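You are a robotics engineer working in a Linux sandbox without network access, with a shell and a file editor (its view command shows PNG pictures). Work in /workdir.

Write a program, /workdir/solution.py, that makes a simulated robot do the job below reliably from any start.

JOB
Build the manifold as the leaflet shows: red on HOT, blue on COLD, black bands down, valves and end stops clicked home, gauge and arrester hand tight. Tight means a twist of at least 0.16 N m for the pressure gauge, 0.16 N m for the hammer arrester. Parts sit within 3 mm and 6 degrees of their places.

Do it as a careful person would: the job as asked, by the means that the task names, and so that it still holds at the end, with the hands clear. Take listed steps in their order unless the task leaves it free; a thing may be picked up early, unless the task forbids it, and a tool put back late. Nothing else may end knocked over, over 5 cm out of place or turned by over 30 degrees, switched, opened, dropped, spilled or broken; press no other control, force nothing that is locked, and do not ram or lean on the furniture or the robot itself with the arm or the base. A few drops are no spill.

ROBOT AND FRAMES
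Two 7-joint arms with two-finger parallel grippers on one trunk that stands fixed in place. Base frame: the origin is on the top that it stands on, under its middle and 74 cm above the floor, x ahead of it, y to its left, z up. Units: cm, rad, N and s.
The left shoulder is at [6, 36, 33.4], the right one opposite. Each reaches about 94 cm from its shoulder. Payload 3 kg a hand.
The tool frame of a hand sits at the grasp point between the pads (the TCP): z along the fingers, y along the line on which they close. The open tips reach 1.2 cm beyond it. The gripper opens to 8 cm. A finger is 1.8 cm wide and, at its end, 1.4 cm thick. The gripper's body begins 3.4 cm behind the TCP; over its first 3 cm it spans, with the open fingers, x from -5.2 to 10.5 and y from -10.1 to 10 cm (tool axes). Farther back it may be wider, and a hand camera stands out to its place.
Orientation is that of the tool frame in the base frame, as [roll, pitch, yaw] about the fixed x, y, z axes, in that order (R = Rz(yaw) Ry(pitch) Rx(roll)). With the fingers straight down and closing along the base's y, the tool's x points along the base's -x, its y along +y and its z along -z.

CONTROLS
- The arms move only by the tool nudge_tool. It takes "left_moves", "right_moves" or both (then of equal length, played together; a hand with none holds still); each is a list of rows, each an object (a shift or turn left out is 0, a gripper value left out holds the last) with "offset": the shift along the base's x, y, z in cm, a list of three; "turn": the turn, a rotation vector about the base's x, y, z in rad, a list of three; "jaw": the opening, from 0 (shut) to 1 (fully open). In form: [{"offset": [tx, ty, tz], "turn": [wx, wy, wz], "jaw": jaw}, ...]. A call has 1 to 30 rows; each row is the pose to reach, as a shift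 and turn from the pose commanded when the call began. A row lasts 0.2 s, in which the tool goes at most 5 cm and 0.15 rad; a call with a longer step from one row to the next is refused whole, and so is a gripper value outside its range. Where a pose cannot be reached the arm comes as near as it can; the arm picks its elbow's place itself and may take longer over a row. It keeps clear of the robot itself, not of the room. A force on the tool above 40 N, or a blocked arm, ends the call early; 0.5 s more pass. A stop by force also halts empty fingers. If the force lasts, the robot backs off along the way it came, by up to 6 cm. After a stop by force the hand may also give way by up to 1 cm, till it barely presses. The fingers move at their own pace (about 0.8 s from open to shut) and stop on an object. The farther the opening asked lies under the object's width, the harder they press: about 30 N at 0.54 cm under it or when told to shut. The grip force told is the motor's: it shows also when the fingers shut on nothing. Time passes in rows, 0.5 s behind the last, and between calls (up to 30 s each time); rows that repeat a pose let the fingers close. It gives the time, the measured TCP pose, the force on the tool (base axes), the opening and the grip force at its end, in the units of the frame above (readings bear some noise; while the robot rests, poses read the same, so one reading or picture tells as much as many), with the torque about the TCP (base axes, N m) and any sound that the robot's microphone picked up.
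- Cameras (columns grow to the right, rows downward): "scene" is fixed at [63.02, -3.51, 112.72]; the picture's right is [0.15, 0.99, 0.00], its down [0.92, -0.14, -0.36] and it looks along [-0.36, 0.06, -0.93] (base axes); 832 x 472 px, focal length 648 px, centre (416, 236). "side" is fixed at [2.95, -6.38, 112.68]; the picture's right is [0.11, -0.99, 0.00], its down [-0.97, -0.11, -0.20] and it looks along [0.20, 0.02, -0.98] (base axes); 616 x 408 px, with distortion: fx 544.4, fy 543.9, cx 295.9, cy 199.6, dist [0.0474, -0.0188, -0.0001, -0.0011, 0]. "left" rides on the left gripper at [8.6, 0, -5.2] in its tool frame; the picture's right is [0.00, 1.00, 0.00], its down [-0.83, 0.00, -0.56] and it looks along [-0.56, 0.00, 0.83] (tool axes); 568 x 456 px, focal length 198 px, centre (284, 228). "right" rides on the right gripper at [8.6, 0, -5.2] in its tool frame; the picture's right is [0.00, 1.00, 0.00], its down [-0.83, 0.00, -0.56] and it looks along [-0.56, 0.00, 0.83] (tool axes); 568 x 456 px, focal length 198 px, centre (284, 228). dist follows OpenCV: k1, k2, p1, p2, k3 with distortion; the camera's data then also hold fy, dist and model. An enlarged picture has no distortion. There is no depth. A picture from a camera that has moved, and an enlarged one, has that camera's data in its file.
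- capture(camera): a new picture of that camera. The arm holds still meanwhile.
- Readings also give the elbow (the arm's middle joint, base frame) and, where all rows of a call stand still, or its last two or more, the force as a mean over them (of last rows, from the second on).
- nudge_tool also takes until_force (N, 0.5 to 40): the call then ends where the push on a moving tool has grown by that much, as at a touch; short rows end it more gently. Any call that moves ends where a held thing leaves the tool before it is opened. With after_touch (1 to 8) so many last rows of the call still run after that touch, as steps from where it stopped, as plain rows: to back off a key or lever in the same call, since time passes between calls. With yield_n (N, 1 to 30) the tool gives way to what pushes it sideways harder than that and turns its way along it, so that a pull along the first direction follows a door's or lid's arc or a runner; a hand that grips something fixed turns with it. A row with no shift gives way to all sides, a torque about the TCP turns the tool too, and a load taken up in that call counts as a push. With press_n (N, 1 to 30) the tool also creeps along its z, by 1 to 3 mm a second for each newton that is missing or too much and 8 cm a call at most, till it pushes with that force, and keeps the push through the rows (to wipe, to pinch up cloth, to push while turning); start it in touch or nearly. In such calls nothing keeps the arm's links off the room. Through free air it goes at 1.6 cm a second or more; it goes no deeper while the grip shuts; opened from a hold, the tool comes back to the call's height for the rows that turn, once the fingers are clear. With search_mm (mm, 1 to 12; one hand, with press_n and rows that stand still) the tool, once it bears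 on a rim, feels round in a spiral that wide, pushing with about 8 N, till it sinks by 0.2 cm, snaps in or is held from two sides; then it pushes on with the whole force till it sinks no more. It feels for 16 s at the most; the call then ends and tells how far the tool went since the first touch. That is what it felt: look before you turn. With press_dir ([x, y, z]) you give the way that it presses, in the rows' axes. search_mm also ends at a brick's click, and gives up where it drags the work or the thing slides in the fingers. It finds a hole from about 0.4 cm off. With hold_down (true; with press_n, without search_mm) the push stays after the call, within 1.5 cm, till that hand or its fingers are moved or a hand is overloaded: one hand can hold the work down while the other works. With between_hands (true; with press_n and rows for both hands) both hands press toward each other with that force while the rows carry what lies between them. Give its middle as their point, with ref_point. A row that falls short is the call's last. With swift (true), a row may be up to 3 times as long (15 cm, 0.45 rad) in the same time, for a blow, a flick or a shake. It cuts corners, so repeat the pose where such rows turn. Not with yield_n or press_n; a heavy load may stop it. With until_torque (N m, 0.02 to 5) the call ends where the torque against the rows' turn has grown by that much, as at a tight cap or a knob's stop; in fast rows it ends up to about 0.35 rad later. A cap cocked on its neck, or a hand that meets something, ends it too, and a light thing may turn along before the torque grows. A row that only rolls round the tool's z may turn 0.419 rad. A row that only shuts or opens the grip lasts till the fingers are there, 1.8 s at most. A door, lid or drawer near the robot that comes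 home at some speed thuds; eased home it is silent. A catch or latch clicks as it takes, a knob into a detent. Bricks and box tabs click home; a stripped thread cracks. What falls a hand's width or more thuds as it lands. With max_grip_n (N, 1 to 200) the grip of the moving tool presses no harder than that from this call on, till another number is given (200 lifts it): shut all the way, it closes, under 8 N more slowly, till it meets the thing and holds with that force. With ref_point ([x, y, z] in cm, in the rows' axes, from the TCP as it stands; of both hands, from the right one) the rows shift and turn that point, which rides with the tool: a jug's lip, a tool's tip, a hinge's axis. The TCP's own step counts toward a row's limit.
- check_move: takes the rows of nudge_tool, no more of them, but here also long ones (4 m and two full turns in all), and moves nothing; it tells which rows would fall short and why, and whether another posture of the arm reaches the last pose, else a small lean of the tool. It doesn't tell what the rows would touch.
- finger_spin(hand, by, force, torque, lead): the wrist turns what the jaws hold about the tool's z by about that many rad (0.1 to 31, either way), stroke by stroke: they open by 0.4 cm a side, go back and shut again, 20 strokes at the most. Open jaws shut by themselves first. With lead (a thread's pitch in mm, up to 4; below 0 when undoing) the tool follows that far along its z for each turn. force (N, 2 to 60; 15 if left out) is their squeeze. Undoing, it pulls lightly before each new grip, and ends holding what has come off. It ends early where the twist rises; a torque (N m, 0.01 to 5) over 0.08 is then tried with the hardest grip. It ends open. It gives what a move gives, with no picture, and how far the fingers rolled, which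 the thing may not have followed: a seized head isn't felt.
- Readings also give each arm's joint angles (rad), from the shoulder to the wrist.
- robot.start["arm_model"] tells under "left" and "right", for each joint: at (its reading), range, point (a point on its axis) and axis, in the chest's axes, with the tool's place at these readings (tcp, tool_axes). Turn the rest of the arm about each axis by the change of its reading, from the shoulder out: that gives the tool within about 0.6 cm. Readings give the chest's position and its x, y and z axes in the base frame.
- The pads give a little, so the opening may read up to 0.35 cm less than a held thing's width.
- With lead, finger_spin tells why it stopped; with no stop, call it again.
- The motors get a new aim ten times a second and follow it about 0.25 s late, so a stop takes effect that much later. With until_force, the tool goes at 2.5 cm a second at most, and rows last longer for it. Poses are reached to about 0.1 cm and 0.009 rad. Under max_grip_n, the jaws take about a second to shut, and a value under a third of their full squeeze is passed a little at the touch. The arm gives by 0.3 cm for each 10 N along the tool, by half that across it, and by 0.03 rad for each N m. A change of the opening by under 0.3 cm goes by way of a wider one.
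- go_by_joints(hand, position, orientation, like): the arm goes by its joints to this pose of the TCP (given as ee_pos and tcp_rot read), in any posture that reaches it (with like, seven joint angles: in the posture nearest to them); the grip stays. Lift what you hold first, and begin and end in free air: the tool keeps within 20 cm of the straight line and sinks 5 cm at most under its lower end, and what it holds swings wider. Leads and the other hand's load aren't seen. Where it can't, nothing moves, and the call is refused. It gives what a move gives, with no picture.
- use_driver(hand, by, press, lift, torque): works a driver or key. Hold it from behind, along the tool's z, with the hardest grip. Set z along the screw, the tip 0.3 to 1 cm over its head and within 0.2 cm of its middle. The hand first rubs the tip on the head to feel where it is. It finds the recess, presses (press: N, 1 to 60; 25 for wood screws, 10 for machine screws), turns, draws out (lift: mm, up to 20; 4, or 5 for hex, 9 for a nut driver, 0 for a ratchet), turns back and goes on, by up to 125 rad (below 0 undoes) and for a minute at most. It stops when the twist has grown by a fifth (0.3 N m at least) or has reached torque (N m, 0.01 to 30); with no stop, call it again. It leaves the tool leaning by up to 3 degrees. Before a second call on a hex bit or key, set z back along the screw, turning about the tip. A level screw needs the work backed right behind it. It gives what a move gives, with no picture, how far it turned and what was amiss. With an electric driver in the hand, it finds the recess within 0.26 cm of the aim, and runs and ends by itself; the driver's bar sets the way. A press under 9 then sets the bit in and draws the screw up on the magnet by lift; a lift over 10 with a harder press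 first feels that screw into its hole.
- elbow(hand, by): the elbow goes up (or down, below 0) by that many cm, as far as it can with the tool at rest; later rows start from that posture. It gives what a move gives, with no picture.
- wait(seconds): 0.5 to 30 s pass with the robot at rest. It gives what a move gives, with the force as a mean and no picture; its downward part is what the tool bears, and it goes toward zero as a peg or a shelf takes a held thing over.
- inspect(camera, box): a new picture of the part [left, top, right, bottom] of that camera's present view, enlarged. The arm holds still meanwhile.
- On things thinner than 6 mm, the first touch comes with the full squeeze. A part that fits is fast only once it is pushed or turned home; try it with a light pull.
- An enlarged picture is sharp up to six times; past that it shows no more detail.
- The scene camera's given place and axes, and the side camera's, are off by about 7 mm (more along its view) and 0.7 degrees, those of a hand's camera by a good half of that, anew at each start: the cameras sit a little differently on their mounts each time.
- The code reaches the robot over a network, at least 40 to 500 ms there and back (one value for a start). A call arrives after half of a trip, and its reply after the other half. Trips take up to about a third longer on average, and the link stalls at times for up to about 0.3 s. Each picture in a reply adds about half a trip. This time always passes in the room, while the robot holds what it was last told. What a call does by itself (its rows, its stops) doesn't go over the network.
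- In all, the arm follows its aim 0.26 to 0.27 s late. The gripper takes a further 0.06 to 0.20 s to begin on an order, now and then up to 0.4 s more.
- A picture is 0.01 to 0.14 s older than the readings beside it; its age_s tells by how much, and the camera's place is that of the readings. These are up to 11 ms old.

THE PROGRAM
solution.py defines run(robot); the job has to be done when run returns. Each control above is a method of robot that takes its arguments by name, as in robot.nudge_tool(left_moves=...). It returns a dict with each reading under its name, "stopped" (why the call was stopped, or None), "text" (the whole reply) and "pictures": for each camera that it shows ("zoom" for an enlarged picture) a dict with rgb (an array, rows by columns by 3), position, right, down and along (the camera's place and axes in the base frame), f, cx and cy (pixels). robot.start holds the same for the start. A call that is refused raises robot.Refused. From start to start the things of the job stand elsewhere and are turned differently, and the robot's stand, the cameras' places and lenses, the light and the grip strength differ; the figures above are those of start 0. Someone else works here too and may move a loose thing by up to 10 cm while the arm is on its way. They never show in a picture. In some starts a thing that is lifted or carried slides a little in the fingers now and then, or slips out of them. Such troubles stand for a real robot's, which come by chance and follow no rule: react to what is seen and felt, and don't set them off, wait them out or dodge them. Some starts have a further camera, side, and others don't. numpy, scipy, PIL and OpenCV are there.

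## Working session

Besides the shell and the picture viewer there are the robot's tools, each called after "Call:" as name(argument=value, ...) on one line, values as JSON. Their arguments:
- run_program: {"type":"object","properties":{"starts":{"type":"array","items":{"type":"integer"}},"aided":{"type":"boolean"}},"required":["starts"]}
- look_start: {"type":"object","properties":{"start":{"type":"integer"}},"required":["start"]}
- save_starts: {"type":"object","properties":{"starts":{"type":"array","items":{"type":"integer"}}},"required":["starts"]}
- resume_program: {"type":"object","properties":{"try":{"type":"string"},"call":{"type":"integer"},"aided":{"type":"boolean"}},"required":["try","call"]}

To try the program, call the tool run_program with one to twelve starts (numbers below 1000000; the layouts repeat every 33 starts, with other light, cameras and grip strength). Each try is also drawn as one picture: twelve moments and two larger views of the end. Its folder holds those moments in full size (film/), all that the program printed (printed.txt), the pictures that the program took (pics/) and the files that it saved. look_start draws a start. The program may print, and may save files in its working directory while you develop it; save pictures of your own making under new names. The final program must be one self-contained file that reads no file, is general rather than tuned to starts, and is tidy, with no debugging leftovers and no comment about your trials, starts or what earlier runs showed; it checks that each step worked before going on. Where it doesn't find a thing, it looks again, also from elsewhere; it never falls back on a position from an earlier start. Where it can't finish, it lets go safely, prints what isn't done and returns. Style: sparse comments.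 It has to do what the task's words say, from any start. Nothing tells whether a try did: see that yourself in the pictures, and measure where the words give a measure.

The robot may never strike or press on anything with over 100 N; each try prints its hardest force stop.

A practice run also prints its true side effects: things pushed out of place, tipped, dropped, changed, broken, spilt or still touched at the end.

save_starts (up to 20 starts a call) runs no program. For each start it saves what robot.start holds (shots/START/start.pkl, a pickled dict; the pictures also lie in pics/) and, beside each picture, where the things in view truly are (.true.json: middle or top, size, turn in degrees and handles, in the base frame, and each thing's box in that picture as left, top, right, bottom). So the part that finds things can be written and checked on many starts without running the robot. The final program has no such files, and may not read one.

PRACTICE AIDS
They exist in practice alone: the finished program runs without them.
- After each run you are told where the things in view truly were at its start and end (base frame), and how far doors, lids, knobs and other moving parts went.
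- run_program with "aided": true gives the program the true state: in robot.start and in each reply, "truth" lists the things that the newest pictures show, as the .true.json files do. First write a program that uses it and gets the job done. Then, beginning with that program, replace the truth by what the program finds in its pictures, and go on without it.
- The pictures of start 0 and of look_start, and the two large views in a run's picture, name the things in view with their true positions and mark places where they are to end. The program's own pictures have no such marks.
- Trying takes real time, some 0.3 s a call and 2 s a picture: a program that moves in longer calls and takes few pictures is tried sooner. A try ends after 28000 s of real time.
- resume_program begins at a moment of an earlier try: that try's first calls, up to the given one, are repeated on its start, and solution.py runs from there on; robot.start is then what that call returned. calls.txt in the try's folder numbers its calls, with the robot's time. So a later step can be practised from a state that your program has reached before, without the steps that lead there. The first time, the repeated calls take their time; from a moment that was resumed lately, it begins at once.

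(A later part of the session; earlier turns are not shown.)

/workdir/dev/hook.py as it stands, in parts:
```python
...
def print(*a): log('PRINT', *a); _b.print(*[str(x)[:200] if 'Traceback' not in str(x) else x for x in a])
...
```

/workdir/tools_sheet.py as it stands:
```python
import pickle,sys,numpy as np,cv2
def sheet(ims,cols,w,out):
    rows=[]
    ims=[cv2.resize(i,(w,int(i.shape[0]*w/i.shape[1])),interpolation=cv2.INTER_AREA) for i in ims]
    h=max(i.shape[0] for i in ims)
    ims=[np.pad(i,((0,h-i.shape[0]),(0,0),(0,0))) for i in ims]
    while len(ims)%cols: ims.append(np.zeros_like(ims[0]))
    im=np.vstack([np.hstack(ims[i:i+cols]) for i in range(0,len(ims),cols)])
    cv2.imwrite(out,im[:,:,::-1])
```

Call:
run_program(starts=[660,663,666,672,673,678,679,681,683,686,688,691])

```text
start 660: the program ran to its end; ended at 2093 s after 1139 calls; force stops 0; side effects: none; picture: runs/056_start660/film.png
truly, at the start (base frame, cm): red riser pipe middle [45.0, -34.5, 4.8], turned -90.0 degrees; blue riser pipe middle [45.0, -27.5, 4.8], turned -90.0 degrees; blue riser pipe middle [45.0, -20.5, 4.8], turned -90.0 degrees; red riser pipe middle [37.5, -34.5, 4.8], turned -90.0 degrees; blue riser pipe middle [37.5, -27.5, 4.8], turned -90.0 degrees; red riser pipe middle [37.5, -20.5, 4.8], turned -90.0 degrees; red stop valve middle [23.5, 39.0, 3.9], turned -90.0 degrees; blue stop valve middle [23.5, 32.0, 3.9], turned -90.0 degrees; blue stop valve middle [23.5, 25.0, 3.9], turned -90.0 degrees; red stop valve middle [31.0, 39.0, 3.9], turned -90.0 degrees; blue stop valve middle [31.0, 32.0, 3.9], turned -90.0 degrees; red stop valve middle [31.0, 25.0, 3.9], turned -90.0 degrees; push-fit end stop middle [21.1, -21.1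, 2.2], turned 85.0 degrees; push-fit end stop middle [22.5, -27.5, 2.2], turned -90.0 degrees; push-fit end stop middle [17.3, -36.8, 2.2], turned 126.0 degrees; push-fit end stop middle [28.9, -19.0, 2.2], turned 105.0 degrees
truly, at the end (base frame, cm): red riser pipe middle [37.1, 5.7, 15.7], turned -36.0 degrees; blue riser pipe middle [27.6, -1.3, 15.8], turned -41.0 degrees; blue riser pipe middle [27.4, 5.7, 15.7], turned -47.0 degrees; red riser pipe middle [37.2, -8.1, 15.8], turned -50.0 degrees; blue riser pipe middle [27.6, -8.2, 15.8], turned -57.0 degrees; red riser pipe middle [37.1, -1.3, 15.7], turned -67.0 degrees; red stop valve middle [36.7, -8.2, 10.7], turned -91.0 degrees; blue stop valve middle [27.1, -8.3, 10.7], turned -90.0 degrees; blue stop valve middle [27.0, -1.3, 10.7], turned -90.0 degrees; red stop valve middle [36.6, -1.2, 10.7], turned -89.0 degrees; blue stop valve middle [26.9, 5.7, 10.7], turned -91.0 degrees; red stop valve middle [36.5, 5.8, 10.7], turned -91.0 degrees; push-fit end stop middle [27.6, -1.3, 19.1], turned 122.0 degrees; push-fit end stop middle [27.4, 5.7, 19.1], turned -27.0 degrees; push-fit end stop middle [27.6, -8.2, 19.1], turned 87.0 degrees; push-fit end stop middle [37.3, -8.1, 19.2], turned 133.0 degrees
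arrester on HOT: the arrester slipped out of the fingers
The manifold is built.

start 663: the program ran to its end; ended at 2153 s after 1292 calls; force stops 0; side effects: none; picture: runs/056_start663/film.png
truly, at the start (base frame, cm): red riser pipe middle [50.0, -34.5, 4.8], turned -90.0 degrees; blue riser pipe middle [50.0, -27.5, 4.8], turned -90.0 degrees; blue riser pipe middle [50.0, -20.5, 4.8], turned -90.0 degrees; red riser pipe middle [42.5, -34.5, 4.8], turned -90.0 degrees; blue riser pipe middle [42.5, -27.5, 4.8], turned -90.0 degrees; red riser pipe middle [42.5, -20.5, 4.8], turned -90.0 degrees; red stop valve middle [26.9, 38.6, 3.9], turned 176.0 degrees; blue stop valve middle [28.5, 32.0, 3.9], turned -90.0 degrees; blue stop valve middle [28.5, 25.0, 3.9], turned -90.0 degrees; red stop valve middle [36.0, 39.0, 3.9], turned -90.0 degrees; blue stop valve middle [36.0, 32.0, 3.9], turned -90.0 degrees; red stop valve middle [38.5, 25.9, 3.9], turned 89.0 degrees; push-fit end stop middle [27.5, -20.5, 2.2], turned -90.0 degrees; push-fit end stop middle [22.0, -22.7, 2.2], turned 89.0 degrees; push-fit end stop middle [19.6, -32.4, 1.2], turned -88.0 degrees; push-fit end stop middle [34.0, -20.5, 2.2], turned -90.0 degrees
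truly, at the end (base frame, cm): red riser pipe middle [42.3, 5.5, 15.9], turned -42.0 degrees; blue riser pipe middle [32.8, -8.5, 15.7], turned -52.0 degrees; blue riser pipe middle [32.7, 5.5, 15.8], turned -52.0 degrees; red riser pipe middle [42.3, -1.5, 15.8], turned -47.0 degrees; blue riser pipe middle [32.8, -1.4, 15.8], turned -52.0 degrees; red riser pipe middle [42.3, -8.4, 15.7], turned -77.0 degrees; red stop valve middle [41.8, -8.4, 10.7], turned -89.0 degrees; blue stop valve middle [32.2, -8.4, 10.7], turned -93.0 degrees; blue stop valve middle [32.2, -1.4, 10.7], turned -89.0 degrees; red stop valve middle [41.8, -1.4, 10.7], turned -92.0 degrees; blue stop valve middle [32.2, 5.6, 10.7], turned -90.0 degrees; red stop valve middle [41.8, 5.6, 10.8], turned -91.0 degrees; push-fit end stop middle [42.2, -8.4, 19.1], turned -52.0 degrees; push-fit end stop middle [32.8, -1.4, 19.1], turned -143.0 degrees; push-fit end stop middle [32.8, -8.5, 19.1], turned -111.0 degrees; push-fit end stop middle [42.3, 5.5, 19.2], turned -67.0 degrees
valve 2 on HOT: the valve slipped out of the fingers
The manifold is built.

start 666: the program ran to its end; ended at 1878 s after 1193 calls; force stops 0; side effects: none; picture: runs/056_start666/film.png
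truly, at the start (base frame, cm): red riser pipe middle [45.0, -34.5, 4.8], turned -90.0 degrees; blue riser pipe middle [45.0, -27.5, 4.8], turned -90.0 degrees; blue riser pipe middle [45.0, -20.5, 4.8], turned -90.0 degrees; red riser pipe middle [37.5, -34.5, 4.8], turned -90.0 degrees; blue riser pipe middle [37.5, -27.5, 4.8], turned -90.0 degrees; red riser pipe middle [37.5, -20.5, 4.8], turned -90.0 degrees; red stop valve middle [23.5, 39.0, 3.9], turned -90.0 degrees; blue stop valve middle [23.5, 32.0, 3.9], turned -90.0 degrees; blue stop valve middle [23.5, 25.0, 3.9], turned -90.0 degrees; red stop valve middle [31.0, 39.0, 3.9], turned -90.0 degrees; blue stop valve middle [31.0, 32.0, 3.9], turned -90.0 degrees; red stop valve middle [31.0, 25.0, 3.9], turned -90.0 degrees; push-fit end stop middle [13.9, -17.3, 1.2], turned 87.0 degrees; push-fit end stop middle [22.5, -27.5, 2.2], turned -90.0 degrees; push-fit end stop middle [21.0, -41.1, 2.2], turned 76.0 degrees; push-fit end stop middle [25.7, -21.2, 2.2], turned 95.0 degrees
truly, at the end (base frame, cm): red riser pipe middle [37.2, -1.3, 15.8], turned -41.0 degrees; blue riser pipe middle [27.5, -1.4, 15.8], turned -41.0 degrees; blue riser pipe middle [27.5, 5.5, 15.8], turned -46.0 degrees; red riser pipe middle [37.2, -8.4, 15.8], turned -50.0 degrees; blue riser pipe middle [27.6, -8.4, 15.8], turned -60.0 degrees; red riser pipe middle [37.1, 5.6, 15.7], turned -62.0 degrees; red stop valve middle [36.7, -8.3, 10.7], turned -91.0 degrees; blue stop valve middle [27.1, -8.4, 10.7], turned -90.0 degrees; blue stop valve middle [27.0, -1.4, 10.7], turned -91.0 degrees; red stop valve middle [36.7, -1.3, 10.7], turned -91.0 degrees; blue stop valve middle [27.0, 5.6, 10.7], turned -91.0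 degrees; red stop valve middle [36.6, 5.7, 10.7], turned -92.0 degrees; push-fit end stop middle [27.7, -8.4, 19.1], turned -33.0 degrees; push-fit end stop middle [27.5, 5.5, 19.1], turned -51.0 degrees; push-fit end stop middle [27.4, -1.4, 19.2], turned 65.0 degrees; push-fit end stop middle [37.2, -8.4, 19.1], turned 139.0 degrees
The manifold is built.

start 672: the program ran to its end; ended at 1864 s after 1134 calls; force stops 0; side effects: none; picture: runs/056_start672/film.png
truly, at the start (base frame, cm): red riser pipe middle [50.0, -39.5, 4.8], turned -90.0 degrees; blue riser pipe middle [50.0, -32.5, 4.8], turned -90.0 degrees; blue riser pipe middle [50.0, -25.5, 4.8], turned -90.0 degrees; red riser pipe middle [42.5, -39.5, 4.8], turned -90.0 degrees; blue riser pipe middle [42.5, -32.5, 4.8], turned -90.0 degrees; red riser pipe middle [42.5, -25.5, 4.8], turned -90.0 degrees; red stop valve middle [25.3, 33.5, 3.9], turned 4.0 degrees; blue stop valve middle [28.3, 26.1, 3.9], turned 82.0 degrees; blue stop valve middle [28.5, 20.0, 3.9], turned -90.0 degrees; red stop valve middle [36.0, 34.0, 3.9], turned -90.0 degrees; blue stop valve middle [35.2, 25.9, 3.9], turned -51.0 degrees; red stop valve middle [37.9, 18.8, 3.9], turned 139.0 degrees; push-fit end stop middle [27.5, -25.5, 2.2], turned -90.0 degrees; push-fit end stop middle [27.5, -32.5, 2.2], turned -90.0 degrees; push-fit end stop middle [17.1, -43.0, 1.3], turned -72.0 degrees; push-fit end stop middle [35.1, -22.5, 2.2], turned 21.0 degrees
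truly, at the end (base frame, cm): red riser pipe middle [42.3, -6.5, 15.7], turned -47.0 degrees; blue riser pipe middle [32.6, 0.5, 15.9], turned -41.0 degrees; blue riser pipe middle [32.7, -6.6, 15.8], turned -57.0 degrees; red riser pipe middle [42.3, 0.5, 15.8], turned -42.0 degrees; blue riser pipe middle [32.6, -13.4, 15.8], turned -56.0 degrees; red riser pipe middle [42.3, -13.5, 15.7], turned -71.0 degrees; red stop valve middle [41.8, -13.4, 10.7], turned -91.0 degrees; blue stop valve middle [32.2, -13.5, 10.7], turned -90.0 degrees; blue stop valve middle [32.2, -6.5, 10.7], turned -91.0 degrees; red stop valve middle [41.7, 0.6, 10.7], turned -89.0 degrees; blue stop valve middle [32.1, 0.5, 10.8], turned -91.0 degrees; red stop valve middle [41.7, -6.4, 10.7], turned -89.0 degrees; push-fit end stop middle [32.7, -6.6, 19.1], turned -27.0 degrees; push-fit end stop middle [32.6, 0.5, 19.2], turned -36.0 degrees; push-fit end stop middle [32.6, -13.4, 19.1], turned -108.0 degrees; push-fit end stop middle [42.3, -6.5, 19.1], turned 35.0 degrees
The manifold is built.

start 673: the program ran to its end; ended at 2342 s after 1366 calls; force stops 0; side effects: none; picture: runs/056_start673/film.png
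truly, at the start (base frame, cm): red riser pipe middle [45.0, -34.5, 4.8], turned -90.0 degrees; blue riser pipe middle [45.0, -27.5, 4.8], turned -90.0 degrees; blue riser pipe middle [45.0, -20.5, 4.8], turned -90.0 degrees; red riser pipe middle [37.5, -34.5, 4.8], turned -90.0 degrees; blue riser pipe middle [37.5, -27.5, 4.8], turned -90.0 degrees; red riser pipe middle [37.5, -20.5, 4.8], turned -90.0 degrees; red stop valve middle [23.5, 39.0, 3.9], turned -90.0 degrees; blue stop valve middle [23.5, 32.0, 3.9], turned -90.0 degrees; blue stop valve middle [23.5, 25.0, 3.9], turned -90.0 degrees; red stop valve middle [36.1, 38.0, 3.9], turned 113.0 degrees; blue stop valve middle [31.0, 32.0, 3.9], turned -90.0 degrees; red stop valve middle [31.3, 25.5, 3.9], turned -19.0 degrees; push-fit end stop middle [19.9, -19.0, 2.2], turned -157.0 degrees; push-fit end stop middle [19.1, -25.5, 2.2], turned 102.0 degrees; push-fit end stop middle [17.0, -37.0, 2.2], turned -48.0 degrees; push-fit end stop middle [29.0, -20.5, 2.2], turned -90.0 degrees
truly, at the end (base frame, cm): red riser pipe middle [37.3, -1.5, 15.7], turned -42.0 degrees; blue riser pipe middle [27.7, -1.6, 15.8], turned -31.0 degrees; blue riser pipe middle [27.7, 5.5, 15.8], turned -48.0 degrees; red riser pipe middle [37.4, -8.5, 15.8], turned -51.0 degrees; blue riser pipe middle [27.8, -8.4, 15.8], turned -58.0 degrees; red riser pipe middle [37.2, 5.5, 15.8], turned -63.0 degrees; red stop valve middle [36.8, -8.5, 10.7], turned -90.0 degrees; blue stop valve middle [27.2, -8.5, 10.7], turned -91.0 degrees; blue stop valve middle [27.2, -1.5, 10.7], turned -91.0 degrees; red stop valve middle [36.7, 5.5, 10.7], turned -89.0 degrees; blue stop valve middle [27.1, 5.5, 10.7], turned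 -90.0 degrees; red stop valve middle [36.7, -1.5, 10.7], turned -90.0 degrees; push-fit end stop middle [27.7, -1.6, 19.1], turned -87.0 degrees; push-fit end stop middle [27.7, 5.5, 19.1], turned 130.0 degrees; push-fit end stop middle [27.9, -8.4, 19.2], turned -90.0 degrees; push-fit end stop middle [37.3, -1.5, 19.1], turned -82.0 degrees
The manifold is built.

start 678: the program ran to its end; ended at 2167 s after 1433 calls; force stops 0; side effects: none; picture: runs/056_start678/film.png
truly, at the start (base frame, cm): red riser pipe middle [45.0, -34.5, 4.8], turned -90.0 degrees; blue riser pipe middle [45.0, -27.5, 4.8], turned -90.0 degrees; blue riser pipe middle [45.0, -20.5, 4.8], turned -90.0 degrees; red riser pipe middle [37.5, -34.5, 4.8], turned -90.0 degrees; blue riser pipe middle [37.5, -27.5, 4.8], turned -90.0 degrees; red riser pipe middle [37.5, -20.5, 4.8], turned -90.0 degrees; red stop valve middle [23.5, 39.0, 3.9], turned -90.0 degrees; blue stop valve middle [23.5, 32.0, 3.9], turned -90.0 degrees; blue stop valve middle [23.5, 25.0, 3.9], turned -90.0 degrees; red stop valve middle [31.0, 39.0, 3.9], turned -90.0 degrees; blue stop valve middle [31.0, 32.0, 3.9], turned -90.0 degrees; red stop valve middle [31.0, 25.0, 3.9], turned -90.0 degrees; push-fit end stop middle [14.3, -21.6, 1.2], turned -87.0 degrees; push-fit end stop middle [22.5, -33.5, 2.2], turned 73.0 degrees; push-fit end stop middle [26.1, -41.2, 2.2], turned -40.0 degrees; push-fit end stop middle [49.6, -6.0, 2.2], turned -90.0 degrees
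truly, at the end (base frame, cm): red riser pipe middle [37.2, 5.6, 15.8], turned -37.0 degrees; blue riser pipe middle [27.7, -1.5, 15.7], turned -41.0 degrees; blue riser pipe middle [27.7, 5.5, 15.7], turned -48.0 degrees; red riser pipe middle [37.4, -8.5, 15.8], turned -47.0 degrees; blue riser pipe middle [27.8, -8.5, 15.7], turned -58.0 degrees; red riser pipe middle [37.3, -1.5, 15.7], turned -68.0 degrees; red stop valve middle [36.8, -8.4, 10.7], turned -90.0 degrees; blue stop valve middle [27.2, -8.5, 10.7], turned -89.0 degrees; blue stop valve middle [27.2, -1.5, 10.7], turned -92.0 degrees; red stop valve middle [36.8, -1.4, 10.7], turned -90.0 degrees; blue stop valve middle [27.1, 5.5, 10.7], turned -91.0 degrees; red stop valve middle [36.7, 5.6, 10.7], turned -89.0 degrees; push-fit end stop middle [27.8, -8.6, 19.1], turned 178.0 degrees; push-fit end stop middle [27.7, -1.5, 19.1], turned 87.0 degrees; push-fit end stop middle [27.7, 5.5, 19.1], turned 12.0 degrees; push-fit end stop middle [37.2, 5.6, 19.2], turned 153.0 degrees
end stop 3 on COLD: the end stop is not where it was
The manifold is built.

start 679: the program ran to its end; ended at 1945 s after 1239 calls; force stops 0; side effects: none; picture: runs/056_start679/film.png
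truly, at the start (base frame, cm): red riser pipe middle [45.0, -34.5, 4.8], turned -90.0 degrees; blue riser pipe middle [45.0, -27.5, 4.8], turned -90.0 degrees; blue riser pipe middle [45.0, -20.5, 4.8], turned -90.0 degrees; red riser pipe middle [37.5, -34.5, 4.8], turned -90.0 degrees; blue riser pipe middle [37.5, -27.5, 4.8], turned -90.0 degrees; red riser pipe middle [37.5, -20.5, 4.8], turned -90.0 degrees; red stop valve middle [22.4, 39.8, 3.9], turned 18.0 degrees; blue stop valve middle [22.7, 33.7, 3.9], turned 151.0 degrees; blue stop valve middle [23.5, 25.0, 3.9], turned -90.0 degrees; red stop valve middle [32.2, 41.0, 3.9], turned 158.0 degrees; blue stop valve middle [31.0, 32.0, 3.9], turned -90.0 degrees; red stop valve middle [31.0, 25.0, 3.9], turned -90.0 degrees; push-fit end stop middle [13.9, -23.1, 1.3], turned -87.0 degrees; push-fit end stop middle [21.1, -32.9, 2.2], turned -127.0 degrees; push-fit end stop middle [17.9, -41.4, 2.2], turned 74.0 degrees; push-fit end stop middle [31.3, -19.5, 2.2], turned -37.0 degrees
truly, at the end (base frame, cm): red riser pipe middle [37.2, 5.7, 15.7], turned -37.0 degrees; blue riser pipe middle [27.8, -1.5, 15.8], turned -35.0 degrees; blue riser pipe middle [27.6, 5.6, 15.7], turned -46.0 degrees; red riser pipe middle [37.3, -8.3, 15.8], turned -51.0 degrees; blue riser pipe middle [27.7, -8.3, 15.8], turned -58.0 degrees; red riser pipe middle [37.4, -1.3, 15.8], turned -67.0 degrees; red stop valve middle [36.9, -8.3, 10.7], turned -89.0 degrees; blue stop valve middle [27.3, -8.4, 10.7], turned -90.0 degrees; blue stop valve middle [27.2, -1.4, 10.7], turned -90.0 degrees; red stop valve middle [36.8, -1.3, 10.7], turned -88.0 degrees; blue stop valve middle [27.1, 5.6, 10.7], turned -90.0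 degrees; red stop valve middle [36.7, 5.7, 10.7], turned -92.0 degrees; push-fit end stop middle [27.8, -1.6, 19.1], turned -126.0 degrees; push-fit end stop middle [27.6, 5.6, 19.1], turned -131.0 degrees; push-fit end stop middle [27.7, -8.3, 19.1], turned 27.0 degrees; push-fit end stop middle [37.4, -1.3, 19.1], turned -13.0 degrees
end stop 3 on HOT: the end stop is not where it was
The manifold is built.

start 681: the program ran to its end; ended at 1909 s after 1132 calls; force stops 0; side effects: none; picture: runs/056_start681/film.png
truly, at the start (base frame, cm): red riser pipe middle [50.0, -39.5, 4.8], turned -90.0 degrees; blue riser pipe middle [50.0, -32.5, 4.8], turned -90.0 degrees; blue riser pipe middle [50.0, -25.5, 4.8], turned -90.0 degrees; red riser pipe middle [42.5, -39.5, 4.8], turned -90.0 degrees; blue riser pipe middle [42.5, -32.5, 4.8], turned -90.0 degrees; red riser pipe middle [42.5, -25.5, 4.8], turned -90.0 degrees; red stop valve middle [28.5, 34.0, 3.9], turned -90.0 degrees; blue stop valve middle [28.5, 27.0, 3.9], turned -90.0 degrees; blue stop valve middle [29.2, 16.9, 3.9], turned -23.0 degrees; red stop valve middle [37.8, 34.7, 3.9], turned -125.0 degrees; blue stop valve middle [36.0, 27.0, 3.9], turned -90.0 degrees; red stop valve middle [36.0, 20.0, 3.9], turned -90.0 degrees; push-fit end stop middle [25.8, -21.9, 2.2], turned 142.0 degrees; push-fit end stop middle [23.4, -29.8, 2.2], turned 176.0 degrees; push-fit end stop middle [17.2, -37.2, 1.3], turned 36.0 degrees; push-fit end stop middle [31.3, -21.9, 2.2], turned 102.0 degrees
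truly, at the end (base frame, cm): red riser pipe middle [42.3, 0.6, 15.8], turned -42.0 degrees; blue riser pipe middle [32.8, -13.4, 15.9], turned -56.0 degrees; blue riser pipe middle [32.7, -6.6, 15.8], turned -57.0 degrees; red riser pipe middle [42.3, -6.4, 15.7], turned -47.0 degrees; blue riser pipe middle [32.7, 0.5, 15.8], turned -41.0 degrees; red riser pipe middle [42.2, -13.4, 15.8], turned -72.0 degrees; red stop valve middle [41.8, -13.4, 10.7], turned -89.0 degrees; blue stop valve middle [32.2, -13.4, 10.8], turned -91.0 degrees; blue stop valve middle [32.2, -6.4, 10.7], turned -92.0 degrees; red stop valve middle [41.8, -6.4, 10.7], turned -89.0 degrees; blue stop valve middle [32.2, 0.6, 10.7], turned -89.0 degrees; red stop valve middle [41.8, 0.6, 10.7], turned -90.0 degrees; push-fit end stop middle [32.7, -6.6, 19.1], turned -155.0 degrees; push-fit end stop middle [42.2, -13.3, 19.1], turned 154.0 degrees; push-fit end stop middle [32.8, -13.4, 19.2], turned 10.0 degrees; push-fit end stop middle [32.7, 0.5, 19.1], turned -91.0 degrees
The manifold is built.

start 683: the program ran to its end; ended at 2019 s after 1213 calls; force stops 0; side effects: none; picture: runs/056_start683/film.png
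truly, at the start (base frame, cm): red riser pipe middle [50.0, -39.5, 4.8], turned -90.0 degrees; blue riser pipe middle [50.0, -32.5, 4.8], turned -90.0 degrees; blue riser pipe middle [50.0, -25.5, 4.8], turned -90.0 degrees; red riser pipe middle [42.5, -39.5, 4.8], turned -90.0 degrees; blue riser pipe middle [42.5, -32.5, 4.8], turned -90.0 degrees; red riser pipe middle [42.5, -25.5, 4.8], turned -90.0 degrees; red stop valve middle [27.6, 34.5, 3.9], turned 107.0 degrees; blue stop valve middle [26.2, 24.7, 3.9], turned 33.0 degrees; blue stop valve middle [28.2, 17.9, 3.9], turned 121.0 degrees; red stop valve middle [37.3, 36.0, 3.9], turned -154.0 degrees; blue stop valve middle [39.3, 27.9, 3.9], turned -82.0 degrees; red stop valve middle [36.0, 20.0, 3.9], turned -90.0 degrees; push-fit end stop middle [14.9, -22.6, 1.3], turned 100.0 degrees; push-fit end stop middle [29.3, -33.1, 2.2], turned 105.0 degrees; push-fit end stop middle [16.8, -35.8, 1.3], turned -54.0 degrees; push-fit end stop middle [36.0, -26.7, 2.2], turned -69.0 degrees
truly, at the end (base frame, cm): red riser pipe middle [42.3, -13.4, 15.8], turned -52.0 degrees; blue riser pipe middle [32.6, -13.5, 15.8], turned -56.0 degrees; blue riser pipe middle [32.6, 0.5, 15.7], turned -56.0 degrees; red riser pipe middle [42.3, 0.4, 15.8], turned -42.0 degrees; blue riser pipe middle [32.7, -6.5, 15.8], turned -46.0 degrees; red riser pipe middle [42.3, -6.5, 15.8], turned -67.0 degrees; red stop valve middle [41.8, -13.5, 10.7], turned -89.0 degrees; blue stop valve middle [32.2, -13.5, 10.7], turned -90.0 degrees; blue stop valve middle [32.2, -6.5, 10.7], turned -90.0 degrees; red stop valve middle [41.8, -6.5, 10.7], turned -88.0 degrees; blue stop valve middle [32.1, 0.5, 10.7], turned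 -89.0 degrees; red stop valve middle [41.7, 0.5, 10.7], turned -88.0 degrees; push-fit end stop middle [32.6, 0.4, 19.1], turned 112.0 degrees; push-fit end stop middle [42.3, -6.5, 19.2], turned 167.0 degrees; push-fit end stop middle [32.6, -13.5, 19.1], turned -56.0 degrees; push-fit end stop middle [32.7, -6.5, 19.2], turned -178.0 degrees
end stop 2 on HOT: the end stop slipped out of the fingers
end stop 3 on HOT: the end stop slipped out of the fingers
The manifold is built.

start 686: the program ran to its end; ended at 1798 s after 1152 calls; force stops 1, the hardest at 40 N; side effects: none; picture: runs/056_start686/film.png
truly, at the start (base frame, cm): red riser pipe middle [50.0, -34.5, 4.8], turned -90.0 degrees; blue riser pipe middle [50.0, -27.5, 4.8], turned -90.0 degrees; blue riser pipe middle [50.0, -20.5, 4.8], turned -90.0 degrees; red riser pipe middle [42.5, -34.5, 4.8], turned -90.0 degrees; blue riser pipe middle [42.5, -27.5, 4.8], turned -90.0 degrees; red riser pipe middle [42.5, -20.5, 4.8], turned -90.0 degrees; red stop valve middle [28.5, 39.0, 3.9], turned -90.0 degrees; blue stop valve middle [33.9, 40.4, 3.9], turned 150.0 degrees; blue stop valve middle [28.5, 25.0, 3.9], turned -90.0 degrees; red stop valve middle [41.6, 36.3, 3.9], turned -58.0 degrees; blue stop valve middle [36.0, 32.0, 3.9], turned -90.0 degrees; red stop valve middle [39.6, 24.5, 3.9], turned 139.0 degrees; push-fit end stop middle [19.2, -18.9, 1.3], turned -1.0 degrees; push-fit end stop middle [25.2, -27.9, 2.2], turned 5.0 degrees; push-fit end stop middle [22.6, -34.4, 2.2], turned -21.0 degrees; push-fit end stop middle [37.1, -18.4, 2.2], turned -92.0 degrees
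truly, at the end (base frame, cm): red riser pipe middle [42.4, -1.5, 15.8], turned -45.0 degrees; blue riser pipe middle [32.6, -8.6, 15.8], turned -52.0 degrees; blue riser pipe middle [32.8, 5.6, 15.8], turned -53.0 degrees; red riser pipe middle [42.3, -8.4, 15.8], turned -52.0 degrees; blue riser pipe middle [32.8, -1.4, 15.8], turned -48.0 degrees; red riser pipe middle [42.3, 5.6, 15.7], turned -69.0 degrees; red stop valve middle [41.8, -8.4, 10.8], turned -90.0 degrees; blue stop valve middle [32.2, -8.5, 10.7], turned -90.0 degrees; blue stop valve middle [32.2, -1.4, 10.7], turned -90.0 degrees; red stop valve middle [41.8, 5.6, 10.7], turned -89.0 degrees; blue stop valve middle [32.2, 5.6, 10.8], turned -91.0 degrees; red stop valve middle [41.8, -1.4, 10.7], turned -93.0 degrees; push-fit end stop middle [32.6, -8.6, 19.1], turned 78.0 degrees; push-fit end stop middle [32.8, 5.6, 19.2], turned 39.0 degrees; push-fit end stop middle [32.8, -1.5, 19.2], turned 2.0 degrees; push-fit end stop middle [42.3, -8.3, 19.2], turned -123.0 degrees
The manifold is built.

start 688: the program ran to its end; ended at 1776 s after 1135 calls; force stops 0; side effects: none; picture: runs/056_start688/film.png
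truly, at the start (base frame, cm): red riser pipe middle [50.0, -34.5, 4.8], turned -90.0 degrees; blue riser pipe middle [50.0, -27.5, 4.8], turned -90.0 degrees; blue riser pipe middle [50.0, -20.5, 4.8], turned -90.0 degrees; red riser pipe middle [42.5, -34.5, 4.8], turned -90.0 degrees; blue riser pipe middle [42.5, -27.5, 4.8], turned -90.0 degrees; red riser pipe middle [42.5, -20.5, 4.8], turned -90.0 degrees; red stop valve middle [28.5, 39.0, 3.9], turned -90.0 degrees; blue stop valve middle [28.5, 32.0, 3.9], turned -90.0 degrees; blue stop valve middle [28.5, 25.0, 3.9], turned -90.0 degrees; red stop valve middle [38.4, 39.8, 3.9], turned 50.0 degrees; blue stop valve middle [36.0, 32.0, 3.9], turned -90.0 degrees; red stop valve middle [36.0, 25.0, 3.9], turned -90.0 degrees; push-fit end stop middle [27.5, -20.5, 2.2], turned -90.0 degrees; push-fit end stop middle [25.0, -28.6, 2.2], turned -2.0 degrees; push-fit end stop middle [18.7, -32.6, 1.1], turned 91.0 degrees; push-fit end stop middle [31.8, -18.2, 2.2], turned 72.0 degrees
truly, at the end (base frame, cm): red riser pipe middle [42.2, 5.5, 15.8], turned -42.0 degrees; blue riser pipe middle [32.7, -1.5, 15.9], turned -46.0 degrees; blue riser pipe middle [32.7, -8.6, 15.7], turned -67.0 degrees; red riser pipe middle [42.4, -1.5, 15.8], turned -46.0 degrees; blue riser pipe middle [32.7, 5.6, 15.8], turned -47.0 degrees; red riser pipe middle [42.2, -8.5, 15.7], turned -77.0 degrees; red stop valve middle [41.8, -8.5, 10.7], turned -90.0 degrees; blue stop valve middle [32.2, -8.5, 10.7], turned -91.0 degrees; blue stop valve middle [32.1, -1.5, 10.8], turned -89.0 degrees; red stop valve middle [41.8, -1.4, 10.7], turned -91.0 degrees; blue stop valve middle [32.1, 5.6, 10.7], turned -94.0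 degrees; red stop valve middle [41.7, 5.6, 10.7], turned -93.0 degrees; push-fit end stop middle [42.2, -8.5, 19.1], turned -51.0 degrees; push-fit end stop middle [32.8, -1.5, 19.2], turned 87.0 degrees; push-fit end stop middle [32.7, -8.6, 19.1], turned 91.0 degrees; push-fit end stop middle [32.7, 5.6, 19.2], turned 95.0 degrees
The manifold is built.

start 691: the program ran to its end; ended at 2015 s after 1240 calls; force stops 0; side effects: none; picture: runs/056_start691/film.png
truly, at the start (base frame, cm): red riser pipe middle [45.0, -34.5, 4.8], turned -90.0 degrees; blue riser pipe middle [45.0, -27.5, 4.8], turned -90.0 degrees; blue riser pipe middle [45.0, -20.5, 4.8], turned -90.0 degrees; red riser pipe middle [37.5, -34.5, 4.8], turned -90.0 degrees; blue riser pipe middle [37.5, -27.5, 4.8], turned -90.0 degrees; red riser pipe middle [37.5, -20.5, 4.8], turned -90.0 degrees; red stop valve middle [22.1, 38.3, 3.9], turned -118.0 degrees; blue stop valve middle [23.5, 32.0, 3.9], turned -90.0 degrees; blue stop valve middle [23.5, 25.0, 3.9], turned -90.0 degrees; red stop valve middle [31.0, 39.0, 3.9], turned -90.0 degrees; blue stop valve middle [31.0, 32.0, 3.9], turned -90.0 degrees; red stop valve middle [31.0, 25.0, 3.9], turned -90.0 degrees; push-fit end stop middle [19.0, -22.2, 2.2], turned -9.0 degrees; push-fit end stop middle [9.8, -17.0, 1.3], turned 122.0 degrees; push-fit end stop middle [17.7, -40.4, 2.2], turned -119.0 degrees; push-fit end stop middle [32.7, -18.0, 2.2], turned 179.0 degrees
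truly, at the end (base frame, cm): red riser pipe middle [37.3, 5.6, 15.9], turned -40.0 degrees; blue riser pipe middle [27.6, -1.4, 15.8], turned -41.0 degrees; blue riser pipe middle [27.6, 5.5, 15.9], turned -47.0 degrees; red riser pipe middle [37.3, -8.4, 15.8], turned -51.0 degrees; blue riser pipe middle [27.7, -8.4, 15.9], turned -56.0 degrees; red riser pipe middle [37.3, -1.4, 15.7], turned -68.0 degrees; red stop valve middle [36.8, -8.4, 10.7], turned -89.0 degrees; blue stop valve middle [27.2, -8.4, 10.8], turned -89.0 degrees; blue stop valve middle [27.2, -1.4, 10.7], turned -91.0 degrees; red stop valve middle [36.8, -1.4, 10.7], turned -90.0 degrees; blue stop valve middle [27.2, 5.6, 10.8], turned -91.0 degrees; red stop valve middle [36.8, 5.6, 10.8], turned -93.0 degrees; push-fit end stop middle [27.6, -1.4, 19.1], turned 37.0 degrees; push-fit end stop middle [27.6, 5.5, 19.2], turned 142.0 degrees; push-fit end stop middle [27.7, -8.4, 19.2], turned -163.0 degrees; push-fit end stop middle [37.3, -8.4, 19.1], turned 158.0 degrees
valve 3 on HOT: the valve slipped out of the fingers
The manifold is built.
```

```bash
cd /workdir && cat src/[a-y]_*.py | cmp - solution.py && echo same && ls runs | tail -20 && ls runs/056_start660 runs/056_start660/film && cat sh.py && wc -l solution.py
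```

```text
same
054_start339
054_start340
054_start345
054_start347
054_start352
054_start354
054_start359
055_start331
056_start660
056_start663
056_start666
056_start672
056_start673
056_start678
056_start679
056_start681
056_start683
056_start686
056_start688
056_start691
runs/056_start660:
calls.txt
film
film.png
pics
printed.txt
solution.py

runs/056_start660/film:
00_0s.png
01_47s.png
02_85s.png
03_135s.png
04_227s.png
05_481s.png
06_706s.png
07_973s.png
08_1199s.png
09_1476s.png
10_1723s.png
11_2093s.png
import sys,cv2,numpy as np
from tools_sheet import sheet
out,cols,w=sys.argv[1],int(sys.argv[2]),int(sys.argv[3])
ims=[]
for f in sys.argv[4:]:
    im=cv2.imread(f)[:,:,::-1].copy(); cv2.putText(im,f.split('/')[-1][:-4],(5,20),0,0.6,(255,255,0),2); ims.append(im)
sheet(ims,cols,w,out)
1921 solution.py
```

```bash
cd /workdir && python3 -c "
from PIL import Image
im=Image.open('runs/056_start660/film.png'); print(im.size)
im=Image.open('runs/056_start660/film/11_2093s.png'); print(im.size)
" && ls runs/056_start660/pics | tail -8 && for d in runs/056_*; do echo == $d; cat $d/printed.txt | tail -8; done
```

```text
(1280, 1000)
(640, 400)
950_zoom.json
950_zoom.png
959_zoom.json
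959_zoom.png
989_zoom.json
989_zoom.png
994_zoom.json
994_zoom.png
== runs/056_start660
arrester on HOT: the arrester slipped out of the fingers
The manifold is built.
== runs/056_start663
valve 2 on HOT: the valve slipped out of the fingers
The manifold is built.
== runs/056_start666
The manifold is built.
== runs/056_start672
The manifold is built.
== runs/056_start673
The manifold is built.
== runs/056_start678
end stop 3 on COLD: the end stop is not where it was
The manifold is built.
== runs/056_start679
end stop 3 on HOT: the end stop is not where it was
The manifold is built.
== runs/056_start681
The manifold is built.
== runs/056_start683
end stop 2 on HOT: the end stop slipped out of the fingers
end stop 3 on HOT: the end stop slipped out of the fingers
The manifold is built.
== runs/056_start686
The manifold is built.
== runs/056_start688
The manifold is built.
== runs/056_start691
valve 3 on HOT: the valve slipped out of the fingers
The manifold is built.
```

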